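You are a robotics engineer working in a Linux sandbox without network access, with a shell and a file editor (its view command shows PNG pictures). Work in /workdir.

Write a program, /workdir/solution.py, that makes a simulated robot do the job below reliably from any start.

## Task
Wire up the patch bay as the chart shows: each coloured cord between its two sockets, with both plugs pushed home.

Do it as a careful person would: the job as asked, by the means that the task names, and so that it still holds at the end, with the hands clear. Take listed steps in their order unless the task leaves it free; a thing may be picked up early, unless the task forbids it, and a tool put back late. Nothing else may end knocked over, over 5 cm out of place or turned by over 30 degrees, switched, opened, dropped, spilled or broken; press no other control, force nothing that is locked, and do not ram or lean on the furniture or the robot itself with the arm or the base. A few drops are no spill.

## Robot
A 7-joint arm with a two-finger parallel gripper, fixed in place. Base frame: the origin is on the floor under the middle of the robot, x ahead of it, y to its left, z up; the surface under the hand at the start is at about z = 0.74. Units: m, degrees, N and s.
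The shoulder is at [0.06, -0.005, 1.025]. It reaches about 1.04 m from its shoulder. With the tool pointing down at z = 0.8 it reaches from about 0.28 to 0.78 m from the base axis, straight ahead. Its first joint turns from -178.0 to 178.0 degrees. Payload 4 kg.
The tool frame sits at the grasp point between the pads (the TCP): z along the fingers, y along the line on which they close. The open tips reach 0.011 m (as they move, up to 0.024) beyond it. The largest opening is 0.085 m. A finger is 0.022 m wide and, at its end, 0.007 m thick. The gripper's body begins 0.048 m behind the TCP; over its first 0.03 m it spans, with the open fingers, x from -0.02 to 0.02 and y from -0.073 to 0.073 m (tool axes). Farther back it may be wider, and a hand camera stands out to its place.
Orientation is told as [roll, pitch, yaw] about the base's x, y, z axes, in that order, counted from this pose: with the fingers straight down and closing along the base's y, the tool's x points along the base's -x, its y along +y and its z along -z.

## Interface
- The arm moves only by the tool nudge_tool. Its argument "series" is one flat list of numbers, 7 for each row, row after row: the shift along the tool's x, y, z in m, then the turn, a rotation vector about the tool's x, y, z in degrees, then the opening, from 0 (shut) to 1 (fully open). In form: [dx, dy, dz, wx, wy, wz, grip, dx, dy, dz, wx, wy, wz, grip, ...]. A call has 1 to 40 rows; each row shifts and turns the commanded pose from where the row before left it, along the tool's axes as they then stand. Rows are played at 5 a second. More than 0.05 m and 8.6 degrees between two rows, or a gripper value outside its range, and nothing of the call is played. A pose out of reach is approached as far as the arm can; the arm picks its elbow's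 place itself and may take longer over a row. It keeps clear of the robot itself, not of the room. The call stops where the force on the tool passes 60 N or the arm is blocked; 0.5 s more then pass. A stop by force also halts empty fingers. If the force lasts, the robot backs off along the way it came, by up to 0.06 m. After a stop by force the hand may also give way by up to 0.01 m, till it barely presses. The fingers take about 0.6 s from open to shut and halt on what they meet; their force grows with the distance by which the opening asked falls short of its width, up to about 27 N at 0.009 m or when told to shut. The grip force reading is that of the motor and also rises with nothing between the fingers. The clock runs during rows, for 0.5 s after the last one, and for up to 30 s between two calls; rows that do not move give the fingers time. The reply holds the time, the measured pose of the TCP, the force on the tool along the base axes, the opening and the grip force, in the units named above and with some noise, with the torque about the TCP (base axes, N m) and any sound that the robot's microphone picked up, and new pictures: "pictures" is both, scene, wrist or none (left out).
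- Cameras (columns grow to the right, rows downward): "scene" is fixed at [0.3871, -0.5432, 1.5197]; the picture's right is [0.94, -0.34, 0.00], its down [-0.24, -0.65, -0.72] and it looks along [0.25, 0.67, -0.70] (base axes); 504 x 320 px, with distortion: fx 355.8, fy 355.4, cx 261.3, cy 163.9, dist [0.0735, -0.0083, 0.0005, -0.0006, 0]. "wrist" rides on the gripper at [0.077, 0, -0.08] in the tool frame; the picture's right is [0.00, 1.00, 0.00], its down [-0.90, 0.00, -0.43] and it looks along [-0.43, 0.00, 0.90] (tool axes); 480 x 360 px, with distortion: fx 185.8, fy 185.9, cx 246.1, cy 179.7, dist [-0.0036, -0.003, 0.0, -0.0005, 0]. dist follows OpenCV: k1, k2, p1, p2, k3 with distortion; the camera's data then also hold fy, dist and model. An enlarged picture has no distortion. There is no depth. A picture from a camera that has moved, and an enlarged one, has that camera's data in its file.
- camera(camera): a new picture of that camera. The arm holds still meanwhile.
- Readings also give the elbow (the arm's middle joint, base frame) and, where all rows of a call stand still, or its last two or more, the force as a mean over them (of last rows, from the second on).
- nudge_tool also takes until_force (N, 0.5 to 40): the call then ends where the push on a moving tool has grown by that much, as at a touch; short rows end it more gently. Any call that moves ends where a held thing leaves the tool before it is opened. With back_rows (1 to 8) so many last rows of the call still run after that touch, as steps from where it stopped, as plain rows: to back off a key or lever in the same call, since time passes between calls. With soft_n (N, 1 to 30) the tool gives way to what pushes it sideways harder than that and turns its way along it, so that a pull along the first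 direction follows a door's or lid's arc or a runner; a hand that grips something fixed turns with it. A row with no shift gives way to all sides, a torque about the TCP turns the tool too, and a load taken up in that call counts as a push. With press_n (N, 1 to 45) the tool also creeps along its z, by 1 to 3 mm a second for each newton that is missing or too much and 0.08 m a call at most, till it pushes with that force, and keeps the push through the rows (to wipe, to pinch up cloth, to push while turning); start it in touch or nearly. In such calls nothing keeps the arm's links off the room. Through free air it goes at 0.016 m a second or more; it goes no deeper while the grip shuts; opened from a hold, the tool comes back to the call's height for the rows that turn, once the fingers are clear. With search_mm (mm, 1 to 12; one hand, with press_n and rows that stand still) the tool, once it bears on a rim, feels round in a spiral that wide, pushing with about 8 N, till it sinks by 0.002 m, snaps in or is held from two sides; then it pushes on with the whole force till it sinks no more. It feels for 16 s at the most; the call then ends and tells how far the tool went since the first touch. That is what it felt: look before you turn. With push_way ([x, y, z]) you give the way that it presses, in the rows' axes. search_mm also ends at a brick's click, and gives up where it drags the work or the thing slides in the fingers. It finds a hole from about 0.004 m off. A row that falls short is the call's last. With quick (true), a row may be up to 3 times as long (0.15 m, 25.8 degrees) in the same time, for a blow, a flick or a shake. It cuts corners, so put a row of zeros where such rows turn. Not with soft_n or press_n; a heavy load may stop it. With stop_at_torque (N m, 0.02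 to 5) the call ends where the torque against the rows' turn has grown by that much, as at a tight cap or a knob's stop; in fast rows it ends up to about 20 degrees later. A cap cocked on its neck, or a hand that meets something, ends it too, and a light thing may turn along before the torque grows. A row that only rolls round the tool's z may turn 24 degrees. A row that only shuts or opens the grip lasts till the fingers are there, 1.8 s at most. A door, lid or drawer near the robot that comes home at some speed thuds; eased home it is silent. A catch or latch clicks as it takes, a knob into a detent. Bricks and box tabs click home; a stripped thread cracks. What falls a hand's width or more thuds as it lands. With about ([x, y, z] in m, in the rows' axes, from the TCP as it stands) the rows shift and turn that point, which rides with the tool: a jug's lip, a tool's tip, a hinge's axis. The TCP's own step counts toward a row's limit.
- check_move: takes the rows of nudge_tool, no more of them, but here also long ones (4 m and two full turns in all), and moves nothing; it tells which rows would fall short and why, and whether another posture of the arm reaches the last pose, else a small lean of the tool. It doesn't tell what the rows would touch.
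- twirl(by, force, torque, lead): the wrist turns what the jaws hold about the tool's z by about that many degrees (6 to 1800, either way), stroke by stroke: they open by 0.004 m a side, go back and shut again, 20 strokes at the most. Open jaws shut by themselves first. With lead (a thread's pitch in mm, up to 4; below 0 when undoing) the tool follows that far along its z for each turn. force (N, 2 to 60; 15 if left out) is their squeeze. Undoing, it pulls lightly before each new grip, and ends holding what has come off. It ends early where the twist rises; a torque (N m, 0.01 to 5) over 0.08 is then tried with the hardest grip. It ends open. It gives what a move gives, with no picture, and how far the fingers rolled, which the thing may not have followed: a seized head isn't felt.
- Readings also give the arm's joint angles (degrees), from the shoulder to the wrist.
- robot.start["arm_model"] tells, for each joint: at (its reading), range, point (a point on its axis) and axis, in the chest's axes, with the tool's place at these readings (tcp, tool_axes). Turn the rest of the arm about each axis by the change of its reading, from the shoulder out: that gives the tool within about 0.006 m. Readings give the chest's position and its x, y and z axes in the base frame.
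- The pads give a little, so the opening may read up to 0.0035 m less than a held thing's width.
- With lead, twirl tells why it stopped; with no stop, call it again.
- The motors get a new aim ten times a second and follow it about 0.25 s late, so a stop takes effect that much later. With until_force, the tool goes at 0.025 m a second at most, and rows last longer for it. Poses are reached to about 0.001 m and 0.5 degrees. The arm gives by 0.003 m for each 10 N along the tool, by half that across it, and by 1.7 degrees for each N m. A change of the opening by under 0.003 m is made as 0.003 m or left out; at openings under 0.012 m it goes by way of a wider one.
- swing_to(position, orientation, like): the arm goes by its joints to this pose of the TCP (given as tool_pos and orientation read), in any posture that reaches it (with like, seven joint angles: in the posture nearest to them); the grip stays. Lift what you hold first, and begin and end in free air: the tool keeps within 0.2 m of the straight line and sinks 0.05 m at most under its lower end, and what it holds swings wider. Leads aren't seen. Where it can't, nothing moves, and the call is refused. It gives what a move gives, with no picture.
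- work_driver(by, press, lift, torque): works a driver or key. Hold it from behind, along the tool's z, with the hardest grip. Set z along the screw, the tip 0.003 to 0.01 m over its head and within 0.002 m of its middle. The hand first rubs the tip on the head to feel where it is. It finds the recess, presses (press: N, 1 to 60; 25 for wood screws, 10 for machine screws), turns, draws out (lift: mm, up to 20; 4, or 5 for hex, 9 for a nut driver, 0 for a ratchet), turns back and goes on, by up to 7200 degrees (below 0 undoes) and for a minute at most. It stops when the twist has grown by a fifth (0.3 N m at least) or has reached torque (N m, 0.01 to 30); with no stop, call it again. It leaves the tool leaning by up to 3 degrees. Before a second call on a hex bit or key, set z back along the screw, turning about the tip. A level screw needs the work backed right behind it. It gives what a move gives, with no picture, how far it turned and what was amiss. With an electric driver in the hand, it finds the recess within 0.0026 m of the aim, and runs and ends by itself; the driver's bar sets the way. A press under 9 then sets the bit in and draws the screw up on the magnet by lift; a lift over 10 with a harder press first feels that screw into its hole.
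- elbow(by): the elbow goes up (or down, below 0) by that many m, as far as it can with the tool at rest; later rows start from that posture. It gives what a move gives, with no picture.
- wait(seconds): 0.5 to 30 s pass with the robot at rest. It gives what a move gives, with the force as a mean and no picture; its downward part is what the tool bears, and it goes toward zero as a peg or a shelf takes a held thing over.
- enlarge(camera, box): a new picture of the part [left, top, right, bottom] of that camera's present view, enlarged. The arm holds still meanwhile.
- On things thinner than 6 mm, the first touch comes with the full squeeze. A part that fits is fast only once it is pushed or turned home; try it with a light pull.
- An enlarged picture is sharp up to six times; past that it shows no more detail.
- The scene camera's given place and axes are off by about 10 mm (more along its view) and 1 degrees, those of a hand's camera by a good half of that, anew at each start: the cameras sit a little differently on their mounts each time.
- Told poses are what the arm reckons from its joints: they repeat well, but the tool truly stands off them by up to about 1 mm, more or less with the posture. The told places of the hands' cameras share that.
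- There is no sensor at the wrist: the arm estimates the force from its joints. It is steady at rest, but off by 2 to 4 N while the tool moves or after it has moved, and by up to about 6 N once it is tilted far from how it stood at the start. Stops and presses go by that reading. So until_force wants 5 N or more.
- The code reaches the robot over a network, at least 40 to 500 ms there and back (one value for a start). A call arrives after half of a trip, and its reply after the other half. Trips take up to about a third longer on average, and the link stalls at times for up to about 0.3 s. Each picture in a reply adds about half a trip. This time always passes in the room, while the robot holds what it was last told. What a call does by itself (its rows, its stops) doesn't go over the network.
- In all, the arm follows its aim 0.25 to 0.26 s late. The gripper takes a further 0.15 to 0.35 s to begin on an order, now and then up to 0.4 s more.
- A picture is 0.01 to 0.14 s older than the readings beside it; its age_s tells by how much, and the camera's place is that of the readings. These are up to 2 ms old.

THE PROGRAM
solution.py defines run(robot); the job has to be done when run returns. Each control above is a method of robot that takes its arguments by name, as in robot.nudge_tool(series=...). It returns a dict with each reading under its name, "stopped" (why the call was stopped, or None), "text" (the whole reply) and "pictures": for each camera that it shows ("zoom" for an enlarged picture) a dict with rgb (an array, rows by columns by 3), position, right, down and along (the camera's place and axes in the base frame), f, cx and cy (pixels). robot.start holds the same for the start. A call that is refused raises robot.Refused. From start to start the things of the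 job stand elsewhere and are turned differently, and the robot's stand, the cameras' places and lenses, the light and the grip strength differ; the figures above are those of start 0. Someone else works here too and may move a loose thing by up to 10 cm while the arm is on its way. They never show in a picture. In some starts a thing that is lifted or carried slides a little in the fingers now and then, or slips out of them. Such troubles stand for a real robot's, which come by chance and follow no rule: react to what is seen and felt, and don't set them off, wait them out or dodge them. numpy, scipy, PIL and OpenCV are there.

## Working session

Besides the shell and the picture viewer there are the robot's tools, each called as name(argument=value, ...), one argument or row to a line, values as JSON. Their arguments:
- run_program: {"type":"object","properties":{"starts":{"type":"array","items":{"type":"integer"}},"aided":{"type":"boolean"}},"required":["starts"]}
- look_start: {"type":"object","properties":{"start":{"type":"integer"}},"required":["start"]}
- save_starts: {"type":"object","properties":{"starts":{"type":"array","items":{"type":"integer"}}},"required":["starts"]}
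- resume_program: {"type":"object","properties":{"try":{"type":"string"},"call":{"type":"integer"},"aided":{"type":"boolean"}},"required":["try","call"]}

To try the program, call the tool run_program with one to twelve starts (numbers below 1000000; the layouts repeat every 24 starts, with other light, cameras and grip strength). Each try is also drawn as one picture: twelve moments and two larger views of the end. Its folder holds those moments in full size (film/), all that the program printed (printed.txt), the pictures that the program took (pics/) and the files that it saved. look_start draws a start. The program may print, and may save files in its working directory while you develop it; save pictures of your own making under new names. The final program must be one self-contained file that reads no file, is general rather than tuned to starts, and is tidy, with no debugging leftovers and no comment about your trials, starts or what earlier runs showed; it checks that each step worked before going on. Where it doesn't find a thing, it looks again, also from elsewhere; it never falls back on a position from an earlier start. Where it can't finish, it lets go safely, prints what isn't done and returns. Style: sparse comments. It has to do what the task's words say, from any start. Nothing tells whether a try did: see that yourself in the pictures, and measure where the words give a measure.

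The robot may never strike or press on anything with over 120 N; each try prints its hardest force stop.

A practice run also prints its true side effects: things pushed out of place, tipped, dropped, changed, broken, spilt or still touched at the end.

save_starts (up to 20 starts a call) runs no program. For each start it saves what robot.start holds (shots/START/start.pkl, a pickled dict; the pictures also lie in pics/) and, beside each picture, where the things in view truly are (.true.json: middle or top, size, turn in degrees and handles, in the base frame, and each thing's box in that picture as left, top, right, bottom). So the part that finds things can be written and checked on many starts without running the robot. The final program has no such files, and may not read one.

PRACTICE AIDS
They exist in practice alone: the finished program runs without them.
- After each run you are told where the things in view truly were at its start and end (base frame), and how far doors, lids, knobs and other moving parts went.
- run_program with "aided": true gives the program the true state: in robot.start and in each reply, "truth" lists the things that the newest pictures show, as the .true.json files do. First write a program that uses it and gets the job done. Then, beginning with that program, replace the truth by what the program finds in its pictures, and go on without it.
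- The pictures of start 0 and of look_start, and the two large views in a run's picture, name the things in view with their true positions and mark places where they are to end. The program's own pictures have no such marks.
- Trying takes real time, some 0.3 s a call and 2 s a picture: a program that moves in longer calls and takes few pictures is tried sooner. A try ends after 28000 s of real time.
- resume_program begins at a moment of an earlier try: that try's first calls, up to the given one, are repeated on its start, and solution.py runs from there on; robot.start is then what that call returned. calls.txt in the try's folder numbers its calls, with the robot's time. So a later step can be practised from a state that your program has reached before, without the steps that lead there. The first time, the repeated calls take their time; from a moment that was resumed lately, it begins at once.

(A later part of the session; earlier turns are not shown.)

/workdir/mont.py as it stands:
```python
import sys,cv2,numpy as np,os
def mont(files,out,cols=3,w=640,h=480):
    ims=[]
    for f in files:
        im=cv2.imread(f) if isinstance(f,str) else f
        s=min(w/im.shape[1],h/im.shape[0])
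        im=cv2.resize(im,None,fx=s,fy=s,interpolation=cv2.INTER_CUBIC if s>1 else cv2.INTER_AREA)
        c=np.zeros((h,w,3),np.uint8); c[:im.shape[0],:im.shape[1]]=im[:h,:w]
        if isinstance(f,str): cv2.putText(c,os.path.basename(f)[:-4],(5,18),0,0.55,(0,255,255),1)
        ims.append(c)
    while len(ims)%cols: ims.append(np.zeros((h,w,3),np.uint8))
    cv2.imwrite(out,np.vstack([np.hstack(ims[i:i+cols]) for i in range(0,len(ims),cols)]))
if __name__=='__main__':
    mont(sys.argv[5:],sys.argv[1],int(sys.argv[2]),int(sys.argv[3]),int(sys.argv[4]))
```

```bash
cd /workdir; cat src/e_job.py
```

```text
# ---------------------------------------------------------------- the job

STEEP = {60: 0.0, 53: 0.4, 46: 0.9}
ANY_TILT = {0: 0.0, 20: 0.2, -20: 0.2, 40: 0.4, -40: 0.4, 55: 0.6, -55: 0.6}
SURE, ENTERED, STIR = 0.55, 0.0235, 0.0345


class Job:
    def __init__(self, robot):
        self.hand = Hand(robot)
        self.arm = self.hand.arm
        self.hints, self.touched, self.unsure, self.held = {}, set(), set(), None
        self.chart, self.pair, self.least_width = None, (), 0.0
        robot.job = self  #dev

    # ---- looking

    def place_hand(self, p, R):
        """Bring the empty hand to a pose high enough to be free."""
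        free = np.array([0.42, np.clip(p[1], -0.1, 0.3), HIGH + 0.06])
        ways = list(self.arm.ways_from(self.hand.q, [(p, R)])) or list(self.arm.fresh_ways([(p, R)], free))
        return bool(ways) and self.hand.go(min(ways, key=lambda way: way.cost), rest=1)

    def find_bay(self):
        hand, level = self.hand, TABLE + BAY_HEIGHT
        hand.robot.tag = 'over'  #dev
        for x, y in ((0.52, 0.13), (0.5, -0.02), (0.48, 0.28), (0.42, 0.1), (0.5, -0.2)):
            pose = np.array([x, y, level + 0.295]), from_rpy([0, 0, -20])
            if abs(hand.q[2]) > 0.7 or self.arm.room(hand.q) < 15:
                hand.swing(*pose, np.radians([0, 26, -27, 70, 11, 87, 135]))
            self.place_hand(*pose)
            for view in (hand.view(), hand.zoom(np.array([x + 0.08, y, level]), 0.2)):
                discs = bright_discs(view, level)
                bay = match_grid(view.on_level(discs, level), 11) if len(discs) else None
                if bay and self.measure_bay(bay):
                    return
        raise Trouble('the patch bay was not found')

    def measure_bay(self, bay):
        hand, views = self.hand, []
        hand.robot.tag = 'cal'  #dev
        for rpy, distance in (([0, 0, -15], 0.21), ([0, 5, -60], 0.23), ([-15, -8, -95], 0.24), ([18, -5, -50], 0.22),
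                              ([-18, -10, -15], 0.2), ([0, -25, -20], 0.19)):
            R = from_rpy(rpy)
            hand.move([self.arm.comfortable(eye_pose(bay.centre, distance, R, 10), R)], rest=1)
            views.append(hand.view())
        for yaw, distance in ((-90, 0.4), (0, 0.42), (90, 0.38), (90, 0.23)):
            R = from_rpy([0, -5, yaw])
            self.place_hand(*self.arm.comfortable(eye_pose(bay.centre, distance, R, 10), R))
            views.append(hand.zoom(bay.centre, 0.19))
        mount, bay, good, miss = calibrate(views, bay)
        dlog('CAL', mount.round(4), bay.centre.round(4), round(bay.yaw, 2), good, round(miss, 2))
        if good < 6 or miss > 0.5:
            return False
        hand.mount, self.bay, self.planner, self.panel = mount, bay, Planner(hand, bay), Panel(views[:6], bay)
        table = np.array([bay.at(x, y, -BAY_HEIGHT)
                          for x in np.arange(-0.2, -0.09, 0.01) for y in np.arange(-0.15, 0.15, 0.01)])
        pixels = [view.sample(view.rgb.astype(float), uv[view.shows(uv)])
                  for view in views[:2] for uv in [view.project(table)]]
        self.grey = np.median(np.concatenate(pixels), 0)
        return True

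    def track_bay(self, slack):
        """Check in a new picture that the bay has stayed in its place; tells whether it was seen."""
        self.hand.robot.tag = 'bay'  #dev
        score, bay = self.panel.find(self.hand.view(), self.bay)
        moved = np.linalg.norm(bay.discs() - self.bay.discs(), axis=1).max()
        dlog('bay', round(score, 2), (self.bay.local(bay.centre) * 1000).round(1)[:2], round(bay.yaw - self.bay.yaw, 1))
        if score > 0.35 and moved > slack:
            dlog('BAY MOVED')
            self.bay = self.planner.bay = bay
        return score > 0.35

    def read_chart(self):
        """Read the chart until two pictures agree; they also tell where it stands."""
        hand, readings = self.hand, []
        hand.robot.tag = 'chart'  #dev
        target = self.bay.at(0.32, 0, 0.12)
        for y, pitch in ((0.05, -58), (-0.08, -58), (0.12, -64), (-0.02, -52), (-0.15, -62), (0.18, -56), (0.0, -66)):
            R = from_rpy([0, pitch, -12])
            self.place_hand(self.bay.at(-0.02, y, 0.25), R)
            view = hand.zoom(target, 0.22)
            dots = chart_dots(view, self.grey, target)
            reading = read_dots(view, dots)
            dlog('chart', reading and reading[0])
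            if reading is None or len(set(reading[0][:8])) < 8:
                continue
            names, rays = reading
            for other, origin, other_rays in readings:
                if other == names:
                    points = np.array([crossing(view.origin, u, origin, v)[0] for u, v in zip(rays, other_rays)])
                    along = unit(points[0] + points[8] - points[7] - points[15])
                    normal = unit(np.cross(points[8:].mean(0) - points[:8].mean(0), along))
                    self.planner.chart = points.mean(0), np.column_stack([-along, np.cross(along, normal), normal])
                    dlog('chart at', self.bay.local(points.mean(0)).round(3), self.planner.chart[1].round(2).tolist())
                    return {name: ((0, names.index(name)), (1, column)) for column, name in enumerate(names[8:])}
            readings.append((names, view.origin, rays))
        raise Trouble('the chart could not be read')

    def stand_over(self, target, facing):
        """Go to the first of two places to look from; returns the second."""
        options = [(cost + way.cost, way) for cost, poses in self.planner.stations(target, facing)[:5]
                   for way in self.planner.ways(poses)[:1]]
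        if not options:
            return None
        way = min(options, key=lambda option: option[0])[1]
        self.hand.go(way._replace(poses=way.poses[:-1]), rest=1)
        return way.poses[-1]

    def plugs_in(self, views, colour, near):
        seated = [self.planner.plug_in(place).centre for place, own in self.planner.seated.items() if own == colour]
        eye = views[0].origin

        def allowed(point):
            x, y, z = self.bay.local(point)
            around = -0.36 < x < 0.33 and abs(y) < 0.6 and (z < -0.01 or abs(x) < 0.18 and abs(y) < 0.28)
            tethered = not seated or min(norm(point - other) for other in seated) < 0.33
            return around and tethered and not self.planner.behind_chart(point) and \
                all(norm(np.cross(other - eye, unit(point - eye))) > 0.016 for other in seated)

        return find_plugs([Sight(view, self.grey, colour, near) for view in views], self.bay, allowed)

    def survey(self):
        self.hand.robot.tag = 'survey'  #dev
        best = {}
        for side in (-1, 1):
            target = self.bay.at(0.06, side * 0.27, -0.03)
            self.stand_over(target, 225)
            view = self.hand.zoom(target, 0.17)
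            for colour in COLOURS:
                found = [plug for plug in self.plugs_in([view], colour, target) if not self.bay.covers(plug.centre)]
                score = sum(plug.score for plug in found[:2])
                if score > best.get(colour, 0):
                    best[colour], self.hints[colour] = score, np.mean([plug.centre for plug in found[:2]], 0)
        dlog('hints', {c: (self.bay.local(h).round(3).tolist(), round(best[c], 2)) for c, h in self.hints.items()})

    def examine(self, colour, target, facing, wide):
        """Loose plugs of a colour near a target, from two pictures; a wide look first finds them."""
        hand = self.hand
        second = self.stand_over(target, facing)
        if second is None:
            return []
        if wide:
            hand.robot.tag = 'wide ' + colour  #dev
            found = self.plugs_in([hand.zoom(target, 0.22)], colour, target)
            dlog('wide', show(found[:3], self.bay))
            if not found or found[0].score < 0.35:
                return []
            if norm(flat(found[0].centre - target)) > 0.13:
                return self.examine(colour, found[0].centre, facing, False)
            target = found[0].centre
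        hand.robot.tag = 'pair ' + colour  #dev
        first = hand.zoom(target, 0.085)
        hand.move([second], rest=1)
        self.pair = first, hand.zoom(target, 0.085)
        found = self.plugs_in(self.pair, colour, target)
        dlog('pair', show(found[:3], self.bay), compare(found[:1], hand.robot, colour))
        return [plug for plug in found[:2] if plug.score > SURE]

    def locate(self, colour, facing, wide):
        spots = [self.bay.at(x, y, -0.035) for x, y in
                 ((-0.16, 0), (-0.16, -0.28), (-0.16, 0.28), (0.05, 0.28), (0.05, -0.28), (0, 0), (0.15, 0))]
        hint = self.hints.get(colour, spots[0])
        looks = [(hint, facing, wide), (hint, facing + 70, True)]
        looks += [(spot, facing, True) for spot in sorted(spots, key=lambda spot: norm(spot - hint))]
        for target, way, wide in looks:
            found = self.examine(colour, target, way, wide)
            if found:
                self.hints[colour] = found[0].centre
                return found
        raise Trouble('no loose %s plug was found' % colour)

    def neighbours(self, colour, near):
        """Loose plugs of other colours in the last two pictures."""
        return [plug for other in self.undone() if other != colour
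                for plug in self.plugs_in(self.pair, other, near)[:2] if plug.score > SURE]

    def inspect(self, places, half, yaws):
        """Look at wired sockets from several sides: how well each plug shows, and how proud it stands."""
        planner, views = self.planner, []
        for yaw in yaws:
            target = np.mean([planner.plug_in(place).centre for place in places], 0)
            R = from_rpy([0, -18, self.bay.yaw + yaw])
            self.place_hand(*self.arm.comfortable(eye_pose(target, 0.38, R, 14), R))
            self.track_bay(0.004)
            self.hand.robot.tag = 'final'  #dev
            views.append(self.hand.zoom(target, half))
        sights = {colour: [Sight(view, self.grey, colour, target) for view in views]
                  for colour in {planner.seated[place] for place in places}}
        seen = {place: standing(sights[planner.seated[place]], planner.plug_in(place)) for place in places}
        dlog('FINAL', {place: (round(a, 2), round(b * 1000, 1)) for place, (a, b) in seen.items()})
        return seen

    def measure(self):
        """See how the plug sits between the pads; an unclear picture changes nothing."""
        hand = self.hand
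        guess = self.held.in_room(hand.p, hand.R)
        seen = fit_held(hand.zoom(guess.at(0.012), 0.045), guess, hand.R[:, 1]).in_tool(hand.p, hand.R)
        dlog('measured %.2f' % seen.score, (seen.centre * 1000).round(1), round(np.degrees(np.arctan2(seen.axis[2], seen.axis[0])), 1))
        if seen.score > 0.37:
            self.held = Plug(seen.centre * [1, 0, 1], seen.axis * [1, 0, 1])
        note(hand, self.held, hand.robot.tag.split()[1])  #dev

    # ---- handling

    def withdraw(self):
        """Lift the empty hand clear; a cord that has caught on it is shed sideways."""
        hand, caught = self.hand, None
        for attempt in range(7):
            p, R = hand.aim
            path = [(p + 0.06 * UP, R)] if p[2] < CLEAR - 0.08 else []
            path.append(self.arm.comfortable(np.array([*p[:2], CLEAR]), R))
            if p[2] > CLEAR - 0.005 or hand.feel(path):
                return hand.sync()
            dlog('HOOKED', attempt)
            snap(hand, self.bay, 'scene hooked')  #dev
            p, R = caught = caught or (hand.p - 0.015 * UP, hand.R)
            across = unit(flat(R[:, 1])) * -np.sign(R[0, 1])
            way = (across, -across, -unit(flat(R[:, 0])))[attempt % 3]
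            hand.feel([caught, self.planner.sideways(p, R, turn(UP, 35 * (attempt // 3)) @ way)], 7 + attempt // 3 * 3)
        raise Trouble('a cord is caught on the hand')

    def lower(self, above, p, R):
        return self.hand.feel([(above, R), (p, R)], 8, 0.025) or self.hand.p[2] - p[2] < 0.004

    def slide_off(self, p, R):
        """A finger has landed on a tray's rim: take the plug to one side of it, and tell how far."""
        across = unit(flat(R[:, 1])) * -np.sign(R[:, 1] @ self.bay.axes[:, 0] + 1e-9)
        for shift in (0.013 * across, -0.013 * across):
            self.hand.shift(0.002 * UP)
            if self.lower(np.array([*(p + shift)[:2], self.hand.aim[0][2]]), p + shift, R):
                dlog('SLID OFF', shift.round(3))
                return shift
        raise Trouble('the fingers met something beside the plug')

    def take(self, colour, plan):
        """Close the fingers on a plug."""
        hand, (_, p, R, opening, part, held) = self.hand, plan.grasp
        plug = held.in_room(p, R)
        self.planner.failed.append(plan.grasp)
        hand.opening = opening
        if self.planner.seated and norm(flat(p - self.bay.centre)) < 0.25 and self.bay.local(p)[0] > -0.09:
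            there = hand.go(plan.way._replace(poses=plan.way.poses[:-2])) and hand.feel(plan.way.poses[-2:], 10)
        else:
            there = hand.go(plan.way, rest=1)
        if not there:
            raise Trouble('the way to the plug was blocked')
        hand.sync()
        hand.robot.tag = 'above ' + colour  #dev
        seen = Plug(plug.centre, plug.axis)
        if not self.planner.hidden(plug, hand.blind_view().origin):
            view = hand.zoom(plug.centre, 0.045)
            seen = max((fit_plug([Sight(view, self.grey, colour, plug.centre, leeway)], plug, self.bay, False)
                        for leeway in (1, 1.8)), key=lambda fit: min(fit.score, SURE))
        dlog('above', show([seen], self.bay), ((seen.centre - plug.centre) * 1000).round(1), compare([seen], hand.robot, colour))
        if seen.score < 0.3:
            raise Trouble('the plug has moved')
        p = p + seen.centre - plug.centre
        if not self.lower(p + 0.022 * UP, p, R):
            if plug.centre[2] > self.bay.table + MAT_HEIGHT or hand.p[2] - p[2] > 0.015:
                raise Trouble('the fingers met something beside the plug')
            if colour in self.touched:
                seen.centre += self.slide_off(p, R)
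            else:
                seen.centre += MAT_HEIGHT * UP
                hand.move([(p + MAT_HEIGHT * UP, R)])
        self.touched.add(colour)
        hand.grip(0)
        if not -0.0027 < hand.width - 2 * part.radius < 0.002:
            raise Trouble('the fingers closed to %.4f m' % hand.width)
        held = Plug(seen.centre, plug.axis).in_tool(hand.p, hand.R)
        self.held = Plug(held.centre * [1, 0, 1], held.axis * [1, 0, 1])
        self.least_width = 1.5 * part.radius - 0.001

    def carry(self, colour, path, careful):
        hand = self.hand
        done = hand.feel(path, 10) if careful else hand.move(path, speed=0.17)
        self.hints[colour] = np.array([*self.held.in_room(hand.p, hand.R).centre[:2], self.bay.table + BARREL])
        self.check_grip()
        if not done:
< truncated lines 282-311 >
        home, R = holding(self.held, self.planner.plug_in(place).centre, upright(self.held, closing))
        if self.planner.room_over(home, R, self.planner.obstacles(without=place)) < -0.002:
            raise Trouble('the plug sits badly in the fingers')
        return home, R

    def insert(self, colour, place, sequels, careful):
        hand = self.hand
        hand.robot.tag = 'held ' + colour  #dev
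        self.measure()
        path = self.route(sequels)
        top, closing = path[-3][0][2], bearing(path[-1][1][:, 1])
        self.carry(colour, path[:-2], careful)
        for tries_left in (2, 1, 0):
            self.track_bay(0.003)
            hand.robot.tag = 'high ' + colour  #dev
            home, R = self.aim_at(place, closing)
            dlog('lean', round(bearing(-R[:, 2])), round(angle(R[:, 2], -UP)))
            self.carry(colour, [(np.array([*home[:2], top]), R), (home + HOVER * UP, R)], True)
            hand.robot.tag = 'hover ' + colour  #dev
            home, R = self.aim_at(place, closing)
            snap(hand, self.bay, 'scene hover')  #dev
            hand.robot.tag = 'pushed ' + colour  #dev
            if place[0] == 0 and self.planner.seated and not self.stir(home, R):
                dlog('STIR stopped')
                home, R = self.aim_at(place, closing)
            entered = self.enter(home, R)
            self.check_grip()
            if entered and self.seat(colour, place, (home, R), tries_left):
                return
            dlog('MISSED')
            self.carry(colour, [(np.array([*hand.p[:2], top]), R)], True)
        raise Trouble('the plug did not enter its socket')

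    def stir(self, home, R):
        """Circle the plug's tip round the socket, so that cords slip out from under its collar."""
        level = home + STIR * UP
        ring = [(level + 0.012 * heading(way), R) for way in range(0, 406, 45)]
        return self.hand.feel([(level, R), *ring, (level, R)], 8, 0.05)

    def enter(self, home, R):
        """Bring the plug's tip into the socket, feeling round for it if it lands on the rim."""
        hand = self.hand
        hand.heard = ''
        hand.move([(home + STIR * UP, R)])
        for force in (7, 12):
            if hand.p[2] - home[2] > 0.033:
                hand.move([(home + 0.014 * UP, R)], speed=0.02, until_force=force)
        dlog('touch', ((hand.p - home) * 1000).round(1))
        if hand.p[2] - home[2] < ENTERED:
            return True
        touch = hand.p
        hand.press_down(20, 20, 0, search_mm=5)
        dlog('searched', ((hand.p - home) * 1000).round(1), hand.stopped, hand.heard)
        if 'snap' in hand.heard or hand.p[2] - home[2] < ENTERED and norm(flat(hand.p - touch)) < 0.006:
            return True
        hand.press_down(3, 5, 0)
        return False

    def push(self, floor):
        """Press ever harder till the plug snaps in or the hand is down, then ease off; tells the force used."""
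        hand, used = self.hand, 0
        for force in (25, 25, 35, 45):
            if 'snap' not in hand.heard and hand.p[2] > floor:
                hand.press_down(force, 9)
                used = force
        hand.press_down(5, 6)
        return used

    def seat(self, colour, place, pose, tries_left):
        """Push the held plug home and leave it; False if it stays in the hand for another try."""
        hand, held, level = self.hand, self.held, self.planner.plug_in(place).centre[2]
        force = self.push(pose[0][2] - 0.004)
        dlog('pushed', ((self.held.in_room(hand.p, hand.R).centre - self.planner.plug_in(place).centre) * 1000).round(1), force, hand.heard)
        if 'snap' not in hand.heard:
            self.measure()
        proud = self.held.in_room(hand.p, hand.R).centre[2] - level
        if 'snap' not in hand.heard and proud > ENTERED:
            return False
        self.let_go(RELEASE)
        self.planner.seated[place] = colour
        home = 'snap' in hand.heard and force <= 25 and -0.003 < proud < 0.001
        if not home and self.stays_proud(place, bearing(pose[1][:, 1])) and tries_left and self.unplug(*pose):
            self.held = held
            self.unsure.discard(place)
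            del self.planner.seated[place]
            return False
        self.back_off()
        return True

    def stays_proud(self, place, closing):
        """Press the plug between the open fingers till it is felt to be home; True if nothing helps."""
        hand = self.hand
        self.unsure.add(place)
        for attempt, twist in enumerate((0, 0, 60, 0)):
            poses = self.planner.shoulders(place, [closing + twist * share for share in (1, -1, 0.5, -0.5, 0)])
            poses = ((p, R) for p, R in poses if self.arm.follow(hand.q, [(p + 0.02 * UP, R), (p, R)])[1] > 2)
            p, R = next(poses, (None, None))
            if p is None or not hand.feel([(p + 0.02 * UP, R)], 10):
                return False
            if attempt:
                self.comb(p, R)
            if self.press_shoulder(p, R):
                self.unsure.discard(place)
                return False
        return True

    def press_shoulder(self, p, R):
        """Push a plug with the fingertips closed behind its barrel; tells whether it is home."""
        hand = self.hand
        hand.rest()
        hand.move([(p + 0.02 * UP, R)])
        hand.grip(0.009)
        hand.heard = ''
        hand.move([(p - 0.008 * UP, R)], speed=0.02, until_force=7)
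        dlog('SHOULDER touch', ((hand.p - p) * 1000).round(1), hand.width, hand.stopped)
        self.push(p[2] - 0.0005)
        dlog('SHOULDER pushed', ((hand.p - p) * 1000).round(1), hand.width, hand.heard)
        snap_held(hand, 'shoulder')  #dev
        home = -0.003 < hand.p[2] - p[2] < 0.0003 and hand.width < 0.0125
        hand.grip(RELEASE)
        hand.rest()
        return home

    def unplug(self, p, R):
        """Draw a plug out again, so that a cord that is wound round it slips off."""
        hand, grasp, out = self.hand, (p + 0.003 * UP, R), (p + HOVER * UP, R)
        if hand.feel([(p + 0.02 * UP, R)], 10):
            hand.rest()
            hand.feel([grasp], 10)
        if not hand.near(*grasp):
            return False
        before = hand.force
        hand.grip(0)
        if abs(hand.width - 2 * BARREL) < 0.003:
            hand.move([out], speed=0.025, until_force=25)
            hand.rest()
            dlog('UNPLUG', ((hand.p - p) * 1000).round(1), hand.force - before, hand.width)
            snap_held(hand, 'unplugged')  #dev
            if hand.near(*out) and norm(hand.force - before) < 7 and hand.width > self.least_width:
                return True
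            hand.move([grasp], speed=0.025, until_force=25)
        hand.grip(RELEASE)
        return False

    def comb(self, p, R):
        """Free a cord from under a plug's collar: ease the plug up, and slide the fingertips past it."""
        hand = self.hand
        hand.feel([(p - 0.014 * UP, R)], 8, 0.025)
        hand.grip(0)
        low = hand.p[2]
        for _ in range(11):
            if hand.p[2] < low + 0.002 and abs(hand.width - 2 * BARREL) < 0.003:
                hand.shift(0.002 * UP)
        dlog('COMB eased', round((hand.p[2] - low) * 1000, 1), hand.width)
        hand.grip(RELEASE)
        hand.rest()
        along = 0.022 * unit(flat(R[:, 0]))
        for start, end in ((p - along, p + along), (p + along, p - along)):
            hand.feel([(np.array([*start[:2], hand.p[2]]), R), (start - 0.036 * UP, R)], 6, 0.025)
            dlog('COMB down', ((hand.p - p) * 1000).round(1))
            hand.shift(0.002 * UP)
            hand.feel([(np.array([*end[:2], hand.aim[0][2]]), R)], 7, 0.025)
            dlog('COMB along', ((hand.p - p) * 1000).round(1))
            snap_held(hand, 'comb')  #dev
        hand.feel([(np.array([*p[:2], hand.aim[0][2]]), R)], 7, 0.025)
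        hand.feel([(p + 0.02 * UP, R)], 10)
        snap_held(hand, 'combed')  #dev

    def back_off(self):
        hand = self.hand
        hand.feel([(hand.p - 0.045 * hand.R[:, 2], hand.R)])
        self.withdraw()

    def press_again(self, place):
        """Come down on a plug that stands proud, the fingers on either side of its cord."""
        hand, planner = self.hand, self.planner
        twins = [other for other in self.chart[planner.seated[place]] if other != place and other in planner.seated]
        cord = bearing(self.bay.socket(twins[0]) - self.bay.socket(place)) if twins else 180
        for p, R in planner.shoulders(place, [cord + way for way in (90, -90, 65, -65, 115, -115)]):
            for way in planner.ways([self.arm.comfortable(np.array([*p[:2], HIGH]), R), (p, R)])[:1]:
                hand.opening = RELEASE
                if hand.go(way._replace(poses=way.poses[:-1])):
                    self.stays_proud(place, bearing(R[:, 1]))
                return self.back_off()

    def recover(self, colour, put_down):
        """After trouble: lay down what is held, and get the hand clear."""
        hand = self.hand
        if self.held and hand.width > self.least_width:
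            try:
                hand.feel([(hand.p + 0.02 * UP, hand.R)])
                return self.lay(colour, put_down, True)
            except Trouble:
                hand.feel([(np.array([*hand.p[:2], self.bay.table + 0.02]), hand.R)])
        self.let_go(0.028)
        self.withdraw()

    # ---- the cords

    def plan(self, plugs, others, tilts, sequels, parts=(BY_BARREL,)):
        grasps = [grasp for plug, part in product(plugs, parts) for grasp in
                  self.planner.grasps(plug, [other for other in plugs + others if other is not plug], tilts, part)]
        plan = self.planner.choose(grasps, sequels)
        dlog('plan', len(grasps), plan and (round(float(plan.cost), 2), round(float(plan.grasp.cost), 2), plan.grasp.held.centre.round(4).tolist(), plan.grasp.held.axis.round(2).tolist(), plan.way.swing is not None))
        return plan

    def pick(self, colour, plan):
        self.take(colour, plan)
        p, R = self.hand.aim
        self.carry(colour, [(p + 0.04 * UP, R)], True)
        self.planner.failed.pop()

    def wire(self, colour, places):
        """Lay a cord out in front of the bay, then plug in one end after the other."""
        planner, laid, troubles = self.planner, False, 0
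        planner.laid_at = []
        side = 1 if places[1][1] < places[0][1] else -1
        for _ in range(16):
            todo = [place for place in places if place not in planner.seated]
            if not todo or troubles > 5:
                return
            place, twin = todo[0], next((other for other in places if other not in todo), None)
            column = self.bay.local(self.bay.socket(place))[1]
            to_socket = partial(planner.to_socket, place, twin, side)
            put_down = partial(planner.beside, twin, side) if twin else partial(planner.to_lane, place, side)
            dlog('==', colour, place, 'twin', twin, 'laid', laid)
            state(self)  #dev
            try:
                fresh = colour not in self.touched
                plugs = self.locate(colour, 90 * side if twin else -90 * side, not (fresh or laid))
                others = self.neighbours(colour, plugs[0].centre) if troubles else []
                if not fresh:
                    self.track_bay(0.006)
                plan = self.plan(plugs[:1], others, STEEP, to_socket) if twin or laid else None
                if plan and (laid or plan.cost < 5 - 1.5 * troubles):
                    laid = False
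                    self.pick(colour, plan)
                    self.insert(colour, place, to_socket, bool(twin))
                    self.hints[colour], troubles = planner.lane(column + side * SECOND_END, BARREL), 0
                    snap(self.hand, self.bay, 'scene in')  #dev
                    continue
                laid = False
                plugs = plugs[:1] if twin else plugs
                plan = self.plan(plugs, others, ANY_TILT, put_down)
                if plan is None or troubles > 1:
                    plan = self.plan(plugs, others, ANY_TILT, put_down, (BY_BARREL, *IN_A_CORNER))
                if plan is None:
                    raise Trouble('there is no clear grasp')
                self.pick(colour, plan)
                self.lay(colour, put_down, not fresh)
                laid = True
                if not twin:
                    self.hints[colour] = planner.lane(column - side * FIRST_END, BARREL)
                snap(self.hand, self.bay, 'scene laid')  #dev
            except Trouble as trouble:
                dlog('TROUBLE', trouble)
                print('%s cord: %s' % (colour, trouble))
                snap(self.hand, self.bay, 'scene trouble')  #dev
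                troubles += 1
                self.recover(colour, put_down)

    def is_loose(self, colour):
        try:
            return self.locate(colour, 90, True)[0].score > 0.65
        except Trouble:
            return False

    def review(self):
        """Check the wired plugs; those that have come out are forgotten, proud ones pushed again."""
        seated = self.planner.seated
        for place, (score, proud) in self.inspect(list(seated), 0.125, (-40, 0, 35)).items() if seated else []:
            if score < 0.3 or proud > 0.005:
                score, proud = self.inspect([place], 0.05, (15, -20, -55, -85))[place]
            if score < 0.3 and self.is_loose(seated[place]):
                dlog('GONE', place)
                del seated[place]
                self.unsure.discard(place)
            elif score > 0.64 and proud > 0.005 or place in self.unsure:
                dlog('PROUD', place)
                self.unsure.add(place)
                self.press_again(place)

    def give_up(self):
        """Set down what is held, and leave the hand open and as clear as it will come."""
        hand = self.hand
        hand.sync()
        if self.held:
            hand.feel([(np.array([*hand.p[:2], self.bay.table + 0.02]), hand.R)])
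        self.let_go(0.028)
        hand.feel([(np.array([*hand.p[:2], max(hand.p[2], CLEAR)]), hand.R)])

    def undone(self):
        return [colour for colour, places in list(self.chart.items())[:NCORDS]
                if any(place not in self.planner.seated or place in self.unsure for place in places)]

    def run(self):
        self.find_bay()
        self.chart = self.read_chart()
        self.survey()
        for _ in range(3):
            for colour in self.undone():
                self.wire(colour, self.chart[colour])
            self.review()
            if not self.undone():
                break
        snap(self.hand, self.bay, 'scene end')  #dev


def run(robot):
    robot = Spy(robot)  #dev
    job = Job(robot)
    try:
        job.run()
    except (Trouble, robot.Refused) as trouble:
        print('Stopped:', trouble)
        job.give_up()
    undone = job.undone() if job.chart else ['all cords']
    print('Not done: ' + ', '.join(undone) if undone else 'All cords are wired.')
```

```bash
cd /workdir; cat src/a_core.py
```

```text
"""Wire up a patch bay as its chart shows, cord by cord."""
from collections import namedtuple
from functools import partial
from itertools import islice, product

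import cv2
import numpy as np
from scipy.ndimage import map_coordinates
from scipy.optimize import least_squares
from scipy.spatial.transform import Rotation

EX, EY, UP = np.eye(3)
DOWN = np.diag([-1.0, 1.0, -1.0])

# Sizes of the parts, in metres.
PITCH, ROW_GAP = 0.038, 0.052
BAY_HALF = np.array([0.059, 0.160])
BAY_HEIGHT, NUT_HEIGHT = 0.045, 0.002
MAT_HEIGHT = 0.009
BARREL, SHAFT = 0.0073, 0.0032
TO_TIP, TO_COLLAR, BARREL_END = 0.0495, 0.0195, 0.0135
PAD_END, PAD_START, PAD_HALF = 0.0237, -0.014, 0.011
FULL_OPEN = 0.0853
YIELD = 0.00055  # how far the arm gives for each newton
CAMERA_AT = np.array([0.077, 0.0, -0.08])
TABLE = 0.74
CLEAR, HIGH = TABLE + 0.24, TABLE + 0.27


class Trouble(Exception):
    pass


# ---------------------------------------------------------------- geometry

def norm(v):
    return float(np.linalg.norm(v))


def unit(v):
    v = np.asarray(v, float)
    return v / np.maximum(np.linalg.norm(v, axis=-1, keepdims=True), 1e-12)


def flat(v):
    return np.array([v[0], v[1], 0.0])


def heading(deg):
    return np.array([np.cos(np.radians(deg)), np.sin(np.radians(deg)), 0.0])


def bearing(v):
    return float(np.degrees(np.arctan2(v[1], v[0])))


def wrap(deg):
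    return (deg + 180.0) % 360.0 - 180.0


def angle(a, b):
    return float(np.degrees(np.arccos(np.clip(unit(a) @ unit(b), -1, 1))))


def exp_rot(vec):
    return cv2.Rodrigues(np.asarray(vec, float))[0]


def log_rot(R):
    return Rotation.from_matrix(R).as_rotvec()


def turn(axis, deg):
    return exp_rot(unit(axis) * np.radians(deg))


def from_rpy(rpy):
    return Rotation.from_euler('xyz', rpy, degrees=True).as_matrix() @ DOWN


def to_rpy(R):
    return Rotation.from_matrix(R @ DOWN).as_euler('xyz', degrees=True)


def floats(v):
    return [float(x) for x in v]


def blend(R0, R1, yaw, share, delay=1):
    """Part of the way from one orientation to another, turning by `yaw` about the vertical."""
    return turn(UP, yaw * share ** delay) @ exp_rot(share * log_rot(turn(UP, -yaw) @ R1 @ R0.T)) @ R0


def strain(room):
    return 0.1 * max(0.0, 14 - room)


# ---------------------------------------------------------------- arm, camera and hand

Way = namedtuple('Way', 'cost swing poses end')


class Arm:
    """Model of the arm: which poses it reaches, and how it follows a path."""

    def __init__(self, start):
        model = start['arm_model']
        chest = np.array(start['chest position'])
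        self.at = np.radians(model['at'])
        self.limit = np.radians(model['range'])
        self.axes = unit(model['axis'])
        self.points = np.array(model['point']) + chest
        self.tcp = np.array(model['tcp']) + chest
        self.tool = Rotation.from_matrix(np.array(model['tool_axes']).T).as_matrix()
        tcp, self.upright, _, points = self.forward(np.zeros(7))
        self.shoulder = points[1]
        self.upper, self.fore, self.last = np.diff([*points[[1, 3, 5], 2], tcp[2]])

    def forward(self, q):
        R, t, axes, points = np.eye(3), np.zeros(3), np.empty((7, 3)), np.empty((7, 3))
        for i in range(7):
            axes[i], points[i] = R @ self.axes[i], R @ self.points[i] + t
            R = R @ exp_rot(self.axes[i] * (q[i] - self.at[i]))
            t = points[i] - R @ self.points[i]
        return R @ self.tcp + t, R @ self.tool, axes, points

    def postures(self, p, R):
        """Near solutions for n poses: joints (n, m, 7) and their room in degrees (n, m)."""
        p, R = np.reshape(p, (-1, 1, 3)), np.reshape(R, (-1, 1, 3, 3))
        swivel = np.radians(np.arange(-60, 61, 15))[None, :, None]
        span = p - self.last * R[..., 2] - self.shoulder
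        d = np.linalg.norm(span, axis=-1, keepdims=True)
        e = span / d
        side = unit(np.cross(UP, e))
        lift = np.arccos(np.clip((d * d + self.upper ** 2 - self.fore ** 2) / (2 * d * self.upper), -1, 1))
        u = e * np.cos(lift) + np.sin(lift) * (np.cos(swivel) * np.cross(e, side) + np.sin(swivel) * side)
        f = unit(span - self.upper * u)
        q1, q2 = np.arctan2(u[..., 1], u[..., 0]), np.arccos(u[..., 2])
        y2 = unit(np.cross(UP, u))
        x2 = np.cross(y2, u)
        q3 = -np.arctan2((f * y2).sum(-1), (f * x2).sum(-1) + 1e-9)
        q4 = np.arccos(np.clip((f * u).sum(-1), -1, 1))
        y4 = np.sin(q3)[..., None] * x2 + np.cos(q3)[..., None] * y2
        W = np.stack([np.cross(y4, f), y4, f], -2) @ R @ self.upright.T
        q6 = np.arccos(np.clip(W[..., 2, 2], -1, 1))
        sets = [np.stack([q1, q2, q3, q4, -np.arctan2(s * W[..., 1, 2], s * W[..., 0, 2]), s * q6,
                          -np.arctan2(s * W[..., 2, 1], -s * W[..., 2, 0])], -1) for s in (1, -1)]
        q = np.concatenate(sets, 1)
        return q, self.room(q)

    def room(self, q):
        gap = np.degrees(np.minimum(q - self.limit[:, 0], self.limit[:, 1] - q))
        gap[..., 3] = np.minimum(gap[..., 3], (np.degrees(q[..., 3]) - 12) * 0.6)
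        gap[..., 1] = np.minimum(gap[..., 1], 98 - np.abs(np.degrees(q[..., 1])))
        return gap.min(-1)

    def follow(self, q, path):
        """Joints at the end of a path of poses, and the least room on the way."""
        least = 90.0
        p0, R0 = self.forward(q)[:2]
        for p1, R1 in path:
            spin = log_rot(R1 @ R0.T)
            n = int(max(1, norm(p1 - p0) / 0.03, norm(spin) / 0.1))
            for k in [*range(1, n + 1), n]:
                q, agility = self.step(q, p0 + (p1 - p0) * k / n, exp_rot(spin * k / n) @ R0)
                least = min(least, float(self.room(q)), 100 * agility - 7)
                if least < -3:
                    return q, -90.0
            p0, R0 = p1, R1
        return q, least if norm(self.forward(q)[0] - p0) < 0.004 else -90.0

    def step(self, q, p, R):
        """The least joint motion towards a pose, and how far the posture is from a singular one."""
        here, tool, axes, points = self.forward(q)
        miss = np.r_[3 * (p - here - self.last * (R[:, 2] - tool[:, 2])), cv2.Rodrigues(R @ tool.T)[0].ravel()]
        J = np.vstack([3 * np.cross(axes, here - self.last * tool[:, 2] - points).T, axes.T])
        gains, modes = np.linalg.eigh(J @ J.T)
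        return q + J.T @ (modes @ (miss @ modes / (gains + 1e-4))), np.sqrt(max(gains[0], 0))

    def settle(self, q, p, R):
        for _ in range(4):
            q = self.step(q, p, R)[0]
        return q

    def comfortable(self, p, R):
        """The pose, shifted level until the wrist is neither too far from the shoulder nor too near."""
        span = p - self.last * R[:, 2] - self.shoulder
        out = norm(span[:2])
        least, most = np.sqrt(np.maximum(np.array([0.33, 0.69]) ** 2 - span[2] ** 2, 0))
        return p + flat(span) / out * (np.clip(out, max(least, 0.22), most) - out), R

    def ways_from(self, q, path):
        """Ways along a path whose first pose is high up, without leaving the present posture."""
        p0, R0 = self.forward(q)[:2]
        p1, R1 = path[0]
        lead = [self.comfortable(np.array([*p0[:2], HIGH]), R0)] if p0[2] < HIGH - 0.02 else []
        p0 = lead[-1][0] if lead else p0
        z, w = Rotation.from_matrix(R1 @ R0.T).as_quat()[2:]
        short = wrap(2 * np.degrees(np.arctan2(z, w)))
        for yaw in (short, short - np.copysign(360, short)):
            n = int(abs(yaw) / 40) + 2
            poses = lead + [self.comfortable(p0 + (p1 - p0) * k / n, blend(R0, R1, yaw, k / n)) for k in range(1, n)]
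            end, room = self.follow(q, poses + path) if abs(yaw) < 290 else (q, -90)
            if room > 3:
                yield Way(abs(yaw) / 300 + strain(room), None, poses + path, end)

    def fresh_ways(self, path, free_air):
        """Ways along a path that begin with a swing in free air, in postures that suit its end."""
        poses = [self.comfortable(free_air, path[0][1])] + path
        qs, rooms = self.postures(*path[-1])
        merit = np.minimum(rooms[0], 25) - 5 * np.abs(qs[0, :, 2])
        for k in np.argsort(-merit)[:5]:
            if rooms[0, k] > 3:
                end = self.settle(qs[0, k], *path[-1])
                first, room = self.follow(end, poses[::-1])
                if room > 3:
                    yield Way(1.2 + strain(room) + 0.2 * abs(end[2]) + 0.4 * (end[5] < 0), first, poses, end)


class View:
    """A picture with its camera; `mount` corrects the told place and axes."""

    def __init__(self, picture, mount=np.zeros(6)):
        self.rgb = np.ascontiguousarray(picture['rgb'])
        self.height, self.width = self.rgb.shape[:2]
        self.f = np.array([picture['f'], picture.get('fy', picture['f'])])
        self.c = np.array([picture['cx'], picture['cy']])
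        self.dist = np.array(picture.get('dist', np.zeros(5)), float)
        axes = np.column_stack([picture['right'], picture['down'], picture['along']])
        self.told = np.array(picture['position'], float), Rotation.from_matrix(axes).as_matrix()
        self.correct(mount)

    def correct(self, mount):
        self.origin = self.told[0] + self.told[1] @ mount[:3]
        self.axes = self.told[1] @ exp_rot(mount[3:])

    def depth(self, points):
        return (points - self.origin) @ self.axes[:, 2]

    def bend(self, xy):
        k1, k2, p1, p2, k3 = self.dist
        x, y = xy[..., 0], xy[..., 1]
        r2 = np.minimum(x * x + y * y, 4.0)
        gain = 1 + r2 * (k1 + r2 * (k2 + r2 * k3))
        return np.stack([x * gain + 2 * p1 * x * y + p2 * (r2 + 2 * x * x),
                         y * gain + p1 * (r2 + 2 * y * y) + 2 * p2 * x * y], -1)

    def project(self, points):
        q = (points - self.origin) @ self.axes
        xy = q[..., :2] / np.maximum(q[..., 2:], 1e-3)
        return (self.bend(xy) if self.dist.any() else xy) * self.f + self.c

    def rays(self, uv):
        seen = xy = (np.asarray(uv, float) - self.c) / self.f
        for _ in range(4):
            xy = xy + seen - self.bend(xy)
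        return unit(np.concatenate([xy, np.ones_like(xy[..., :1])], -1) @ self.axes.T)

    def on_level(self, uv, z):
        d = self.rays(uv)
        return self.origin + d * ((z - self.origin[2]) / np.minimum(d[..., 2:], -1e-3))

    def shows(self, uv, margin=0):
        return ((uv >= margin) & (uv <= [self.width - 1 - margin, self.height - 1 - margin])).all(-1)

    def sample(self, image, uv):
        at = [uv[..., 1], uv[..., 0]]
        if image.ndim == 2:
            return map_coordinates(image, at, order=1, mode='nearest')
        return np.stack([map_coordinates(image[..., k], at, order=1, mode='nearest')
                         for k in range(image.shape[2])], -1)


class Hand:
    """Moves the tool along poses given in the base frame, and takes pictures."""

    def __init__(self, robot):
        self.robot = robot
        self.arm = Arm(robot.start)
        self.mount = np.zeros(6)
        self.lens = robot.start['pictures']['wrist']
        self.opening = FULL_OPEN
        self.heard = ''
        self.aim = np.array(robot.start['tool_pos']), from_rpy(robot.start['orientation'])
        self.take(robot.start)

    def take(self, reply):
        self.p, self.R = np.array(reply['tool_pos']), from_rpy(reply['orientation'])
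        self.q = np.radians(reply['joint angles'])
        self.width, self.force = reply['gripper_width'], np.array(reply['wrist_force'])
        self.stopped = bool(reply['stopped'])
        self.heard += str(reply.get('heard', ''))
        if self.stopped or not self.near(*self.aim, 0.006, 3):
            self.sync()

    def sync(self):
        """Count the next move from where the tool really is."""
        self.aim = self.p, self.R

    def near(self, p, R, shift=0.004, deg=2.5):
        return norm(self.p - p) < shift and np.degrees(norm(log_rot(self.R.T @ R))) < deg

    def play(self, rows, **options):
        grip = float(np.clip(self.opening / FULL_OPEN, 0, 1))
        series = [x for row in rows for x in (*floats(row), grip)]
        self.take(self.robot.nudge_tool(series=series, pictures='none', **options))

    def steps(self, path, speed, spin=42.0):
        """A path from the present aim, cut into the poses of single rows."""
        poses, (p0, R0) = [], self.aim
        for p1, R1 in path:
            vec = log_rot(R0.T @ R1)
            n = int(np.ceil(max(norm(p1 - p0) * 5 / speed, np.degrees(norm(vec)) * 5 / spin) - 1e-3))
            poses += [(p0 + (p1 - p0) * k / n, R0 @ exp_rot(vec * k / n)) for k in range(1, n + 1)]
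            p0, R0 = p1, R1
        return poses

    def move(self, path, speed=0.24, rest=0, **options):
        """Follow a list of poses; tells whether the last one was reached."""
        poses = self.steps(path, speed) + path[-1:] * rest
        for i in range(0, len(poses), 40):
            part = poses[i:i + 40]
            rows = [[*(p1 - p0) @ R0, *np.degrees(log_rot(R0.T @ R1))]
                    for (p0, R0), (p1, R1) in zip([self.aim] + part, part)]
            self.aim = part[-1]
            self.play(rows, **options)
            if self.stopped or not self.near(*part[-1], 0.006, 3):
                return False
        return True

    def feel(self, path, force=7, speed=0.24):
        """Follow a list of poses slowly, and give up where something resists twice."""
        before, stuck = self.force, np.zeros(3)
        for _ in range(5):
            poses = self.steps(path, speed)
            if self.move(poses, speed, until_force=force):
                return True
            if not self.stopped or norm(self.p - stuck) < 0.008 or norm(self.force - before) > force + 3:
                break
            stuck = self.p
            passed = np.argmin([norm(p - self.p) + 0.1 * norm(log_rot(R.T @ self.R)) for p, R in poses])
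            path = poses[passed + 1:] or poses[-1:]
        return False

    def press_down(self, force, rows, lean=12, **options):
        """Press downwards; aiming a little towards the shoulder makes up for the way the arm yields."""
        way = turn(np.cross(UP, self.p - self.arm.shoulder), lean) @ -UP
        self.play([np.zeros(6)] * rows, press_n=force, push_way=floats(way @ self.R), **options)
        if not self.stopped:
            self.aim = self.p + YIELD * force * way, self.R

    def shift(self, step):
        """Move the aim by a small step, whatever holds the tool back."""
        self.aim = self.aim[0] + step, self.aim[1]
        self.play([np.r_[step @ self.aim[1], 0, 0, 0]])

    def rest(self):
        self.play([np.zeros(6)] * 2)
        self.sync()

    def grip(self, opening):
        self.opening = opening
        self.play([np.zeros(6)])

    def swing(self, p, R, q):
        try:
            reply = self.robot.swing_to(position=floats(p), orientation=floats(to_rpy(R)),
                                        like=floats(np.degrees(q)))
        except self.robot.Refused:
            return False
        self.aim = p, R
        self.take(reply)
        return self.near(p, R)

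    def swing_round(self, p, R, q):
        """Swing by way of a plain posture with the fingers down."""
        for roll in (q[6], self.q[6], 0):
            plain = np.r_[(self.q[0] + q[0]) / 4, np.radians([10, 0, 90, 0, 80]), roll]
            if self.swing(*self.arm.forward(plain)[:2], plain) and self.swing(p, R, q):
                return True
        return False

    def go(self, way, **options):
        if way.swing is not None:
            if self.p[2] < HIGH - 0.02:
                self.move([self.arm.comfortable(np.array([*self.p[:2], HIGH]), self.R)])
            self.move([self.arm.comfortable(way.poses[0][0], self.aim[1])])
            if not self.swing(*way.poses[0], way.swing) and not self.swing_round(*way.poses[0], way.swing):
                return False
        return self.move(way.poses, **options)

    def view(self):
        return View(self.robot.camera(camera='wrist')['pictures']['wrist'], self.mount)

    def blind_view(self, p=None, R=None):
        """The hand camera at a pose of the tool, without a picture."""
        p, R = (self.p, self.R) if p is None else (p, R)
        start = self.robot.start
        p0, R0 = np.array(start['tool_pos']), from_rpy(start['orientation'])
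        M = R @ R0.T
        moved = {key: M @ self.lens[key] for key in ('right', 'down', 'along')}
        return View({**self.lens, **moved, 'position': p + M @ (self.lens['position'] - p0)}, self.mount)

    def zoom(self, point, half):
        """An enlarged picture that shows `half` metres above and below a point."""
        eye = self.blind_view()
        size = np.array([eye.width, eye.height])
        h = np.clip(half * eye.f[0] / max(eye.depth(point), 0.05), eye.height / 12, eye.height / 2)
        reach = size * h / eye.height
        centre = np.clip(eye.project(point), reach, size - reach)
        box = [int(round(x)) for x in (*(centre - reach), *(centre + reach))]
        return View(self.robot.enlarge(camera='wrist', box=box)['pictures']['zoom'], self.mount)


def eye_pose(target, distance, R, off=0.0):
    """The TCP's place that puts `target` before the hand camera, `off` degrees above its axis."""
    tilt = np.radians(25.4 - off)
    return target - R @ (CAMERA_AT + distance * np.array([-np.sin(tilt), 0.0, np.cos(tilt)]))
```

```bash
cd /workdir; ls runs | tail -14; d=runs/028_start59; grep -nE "FINAL|PROUD|SHOULDER|COMB eased|== white|pushed" $d/log.txt | tail -60 | cut -c1-260; cat sheet.py; sed -n 280,313p src/e_job.py
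```

```text
026_start41
027_start41
028_start47
028_start49
028_start50
028_start51
028_start53
028_start54
028_start55
028_start56
028_start59
028_start60
028_start61
028_start63
500:== white (0, 3) twin None laid False
520:== white (0, 3) twin None laid True
558:pushed [-0.9  2.  -1.3] 25 snap
563:== white (1, 4) twin (0, 3) laid False
602:pushed [-1.1  0.1 -1.2] 25 snap
665:pushed [-1.  -1.  -1.4] 35 snap
672:SHOULDER touch [-0.1  0.3 -0.8] 0.0086 True
674:SHOULDER pushed [-0.1  0.2 -0.8] 0.0086 
719:pushed [-0.9  0.2 -0.9] 25 snap
780:pushed [-0.9 -0.4 -1.2] 25 snap
824:pushed [-0.5  0.8 -0.5] 0 snap
887:pushed [-1.   0.7 -2.7] 45 
888:  #593 enlarge picture pushed pink
896:SHOULDER touch [-0.1  0.6  3.4] 0.0083 True
902:SHOULDER pushed [-0.6  0.5  2. ] 0.0086 
913:COMB eased 3.8 0.0133
936:SHOULDER touch [0.1 0.5 7. ] 0.0094 True
939:SHOULDER pushed [-0.7  0.5 -0.6] 0.0086 snap
983:pushed [-0.5 -0.6 -0.6] 25 snap
1005:FINAL {(0, 2): (0.78, 1.0), (1, 0): (0.77, 1.0), (0, 0): (0.65, 11.5), (1, 1): (0.79, 1.0), (0, 4): (0.44, 9.5), (1, 2): (0.7, -0.5), (0, 5): (0.73, 0.0), (1, 3): (0.75, -0.5), (0, 3): (0.57, 13.0), (1, 4): (0.25, 5.0), (0, 1): (0.65, 1.0), (1, 5): (0.77,
1024:FINAL {(0, 0): (0.77, 1.0)}
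1045:FINAL {(0, 4): (0.47, 0.5)}
1064:FINAL {(0, 3): (0.71, 11.5)}
1065:PROUD (0, 3)
1072:SHOULDER touch [ 1.3  1.2 18.8] 0.0094 True
1077:SHOULDER pushed [-3.9  2.6  1.2] 0.0083 
1091:COMB eased 2.0 0.0137
1115:SHOULDER touch [-0.8  0.3 17.7] 0.0086 True
1121:SHOULDER pushed [-1.   0.7  8.8] 0.0079 
1144:FINAL {(1, 4): (0.45, 5.5)}
1159:FINAL {(0, 2): (0.79, 1.0), (1, 0): (0.77, 0.5), (0, 0): (0.64, 11.5), (1, 1): (0.8, 1.0), (0, 4): (0.54, 1.5), (1, 2): (0.65, 0.0), (0, 5): (0.65, 0.0), (1, 3): (0.76, 0.5), (0, 3): (0.58, 4.5), (1, 4): (0.26, 4.0), (0, 1): (0.64, 1.5), (1, 5): (0.77, 0.
1178:FINAL {(0, 0): (0.76, 1.0)}
1179:PROUD (0, 3)
1186:SHOULDER touch [ 0.5  0.5 12.9] 0.0097 True
1189:SHOULDER pushed [ -2.7   0.9 -12.8] 0.0137 
1203:COMB eased 2.0 0.0137
1229:SHOULDER touch [ 0.6  1.  14.5] 0.0083 True
1235:SHOULDER pushed [ 0.2  1.  11.1] 0.0097 
1247:COMB eased 2.6 0.0137
1272:SHOULDER touch [ 0.8  1.  14.9] 0.0083 True
1278:SHOULDER pushed [-0.6  1.  12.1] 0.0083 
1289:COMB eased 2.7 0.014
1314:SHOULDER touch [ 0.9  0.3 11.9] 0.0079 True
1320:SHOULDER pushed [ 0.9  0.3 11.3] 0.0094 
1347:FINAL {(1, 4): (0.51, 4.5)}
1362:FINAL {(0, 2): (0.79, -0.5), (1, 0): (0.75, -1.5), (0, 0): (0.63, 10.0), (1, 1): (0.8, -0.5), (0, 4): (0.65, 1.5), (1, 2): (0.67, -0.5), (0, 5): (0.68, 0.5), (1, 3): (0.76, -0.5), (0, 3): (0.63, 0.5), (1, 4): (0.27, 2.5), (0, 1): (0.63, -1.0), (1, 5): (0.
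1381:FINAL {(0, 0): (0.76, -0.5)}
1382:PROUD (0, 3)
1389:SHOULDER touch [ 0.8  0.3 11.8] 0.0079 True
1395:SHOULDER pushed [ 0.9  0.1 11.4] 0.0097 
1407:COMB eased 2.5 0.0137
1432:SHOULDER touch [ 0.3  1.2 12.8] 0.0086 True
1438:SHOULDER pushed [-0.2  0.2 10.2] 0.0094 
1450:COMB eased 2.7 0.0137
1475:SHOULDER touch [ 0.5  0.6 14.6] 0.0083 True
1481:SHOULDER pushed [ 0.1  1.4 10.7] 0.0083 
1494:COMB eased 5.0 0.0144
1519:SHOULDER touch [ 0.2  0.2 15.6] 0.0097 True
1525:SHOULDER pushed [ 0. -0. 11.] 0.0094 
1552:FINAL {(1, 4): (0.5, 3.5)}
import sys,glob,pickle,cv2,re
from mont import mont
def load(run,pat='.',lo=0,hi=99999,cam=None):
    out=[]
    for f in sorted(glob.glob(f'runs/{run}/c[0-9]*.pkl')):
        if not lo<=int(f[-8:-4])<=hi: continue
        d=pickle.load(open(f,'rb'))
        if re.search(pat,d['tag']) and (cam is None or d['kw'].get('camera')==cam): out.append(d)
    return out
def tile(d):
    im=list(d['pictures'].values())[-1]['rgb'][:,:,::-1].copy()
    cv2.putText(im,'%d %s'%(d['n'],d['tag']),(5,16),0,0.5,(0,255,255),1); return im
if __name__=='__main__':
    runs,pat,cols=sys.argv[1].split(','),sys.argv[2],int(sys.argv[3])
    lo,hi=(int(sys.argv[4]),int(sys.argv[5])) if len(sys.argv)>5 else (0,99999)
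    cam=sys.argv[6] if len(sys.argv)>6 else None
    ims=[tile(d) for r in runs for d in load(r,pat,lo,hi,cam)]
    w=min(640,1900//cols); h=int(w*max(i.shape[0]/i.shape[1] for i in ims)); mont(ims,'v/a.png',cols,w,h); print(len(ims))
        self.check_grip()
        if not done:
            raise Trouble('the way was blocked')

    def check_grip(self):
        if self.hand.width < self.least_width:
            self.held = None
            raise Trouble('the plug slipped out of the fingers')

    def route(self, sequels):
        path = self.planner.onward(self.hand.q, sequels(self.held, *self.hand.aim))[1]
        if path is None:
            raise Trouble('the arm cannot go on from this grasp')
        return path

    def let_go(self, opening):
        self.hand.grip(opening)
        self.held = None

    def lay(self, colour, sequels, careful):
        path = self.route(sequels)
        self.carry(colour, path[:-5], careful)
        self.carry(colour, path[-5:-1], False)
        self.hand.move(path[-1:], speed=0.025, until_force=7)
        self.planner.laid_at.append(self.held.in_room(self.hand.p, self.hand.R).centre)
        self.let_go(0.028)
        self.withdraw()

    def aim_at(self, place, closing):
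        """The hand's pose that has the plug home in a socket, as it now sits in the fingers."""
        self.measure()
        self.hand.sync()
        home, R = holding(self.held, self.planner.plug_in(place).centre, upright(self.held, closing))
        if self.planner.room_over(home, R, self.planner.obstacles(without=place)) < -0.002:
```

```bash
cd /workdir; d=runs/028_start59; sed -n 1046,1125p $d/log.txt | grep -E "picture|SHOULDER|COMB|FINAL" | cut -c1-140; python3 sheet.py 028_start59 'final|shoulder|comb' 4 680 780
```

```text
  #715 camera picture bay
  #716 enlarge picture final
  #718 camera picture bay
  #719 enlarge picture final
  #721 camera picture bay
  #722 enlarge picture final
  #724 camera picture bay
  #725 enlarge picture final
FINAL {(0, 3): (0.71, 11.5)}
SHOULDER touch [ 1.3  1.2 18.8] 0.0094 True
SHOULDER pushed [-3.9  2.6  1.2] 0.0083 
  #736 enlarge picture shoulder
COMB eased 2.0 0.0137
COMB down [ 18.  -11.9 -12.9]
COMB along [-15.8   8.9 -12.5]
  #755 enlarge picture comb
COMB down [-15.1  10.  -17.8]
COMB along [ 16.7  -9.3 -16. ]
  #760 enlarge picture comb
  #763 enlarge picture combed
SHOULDER touch [-0.8  0.3 17.7] 0.0086 True
SHOULDER pushed [-1.   0.7  8.8] 0.0079 
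  #773 enlarge picture shoulder
18
```

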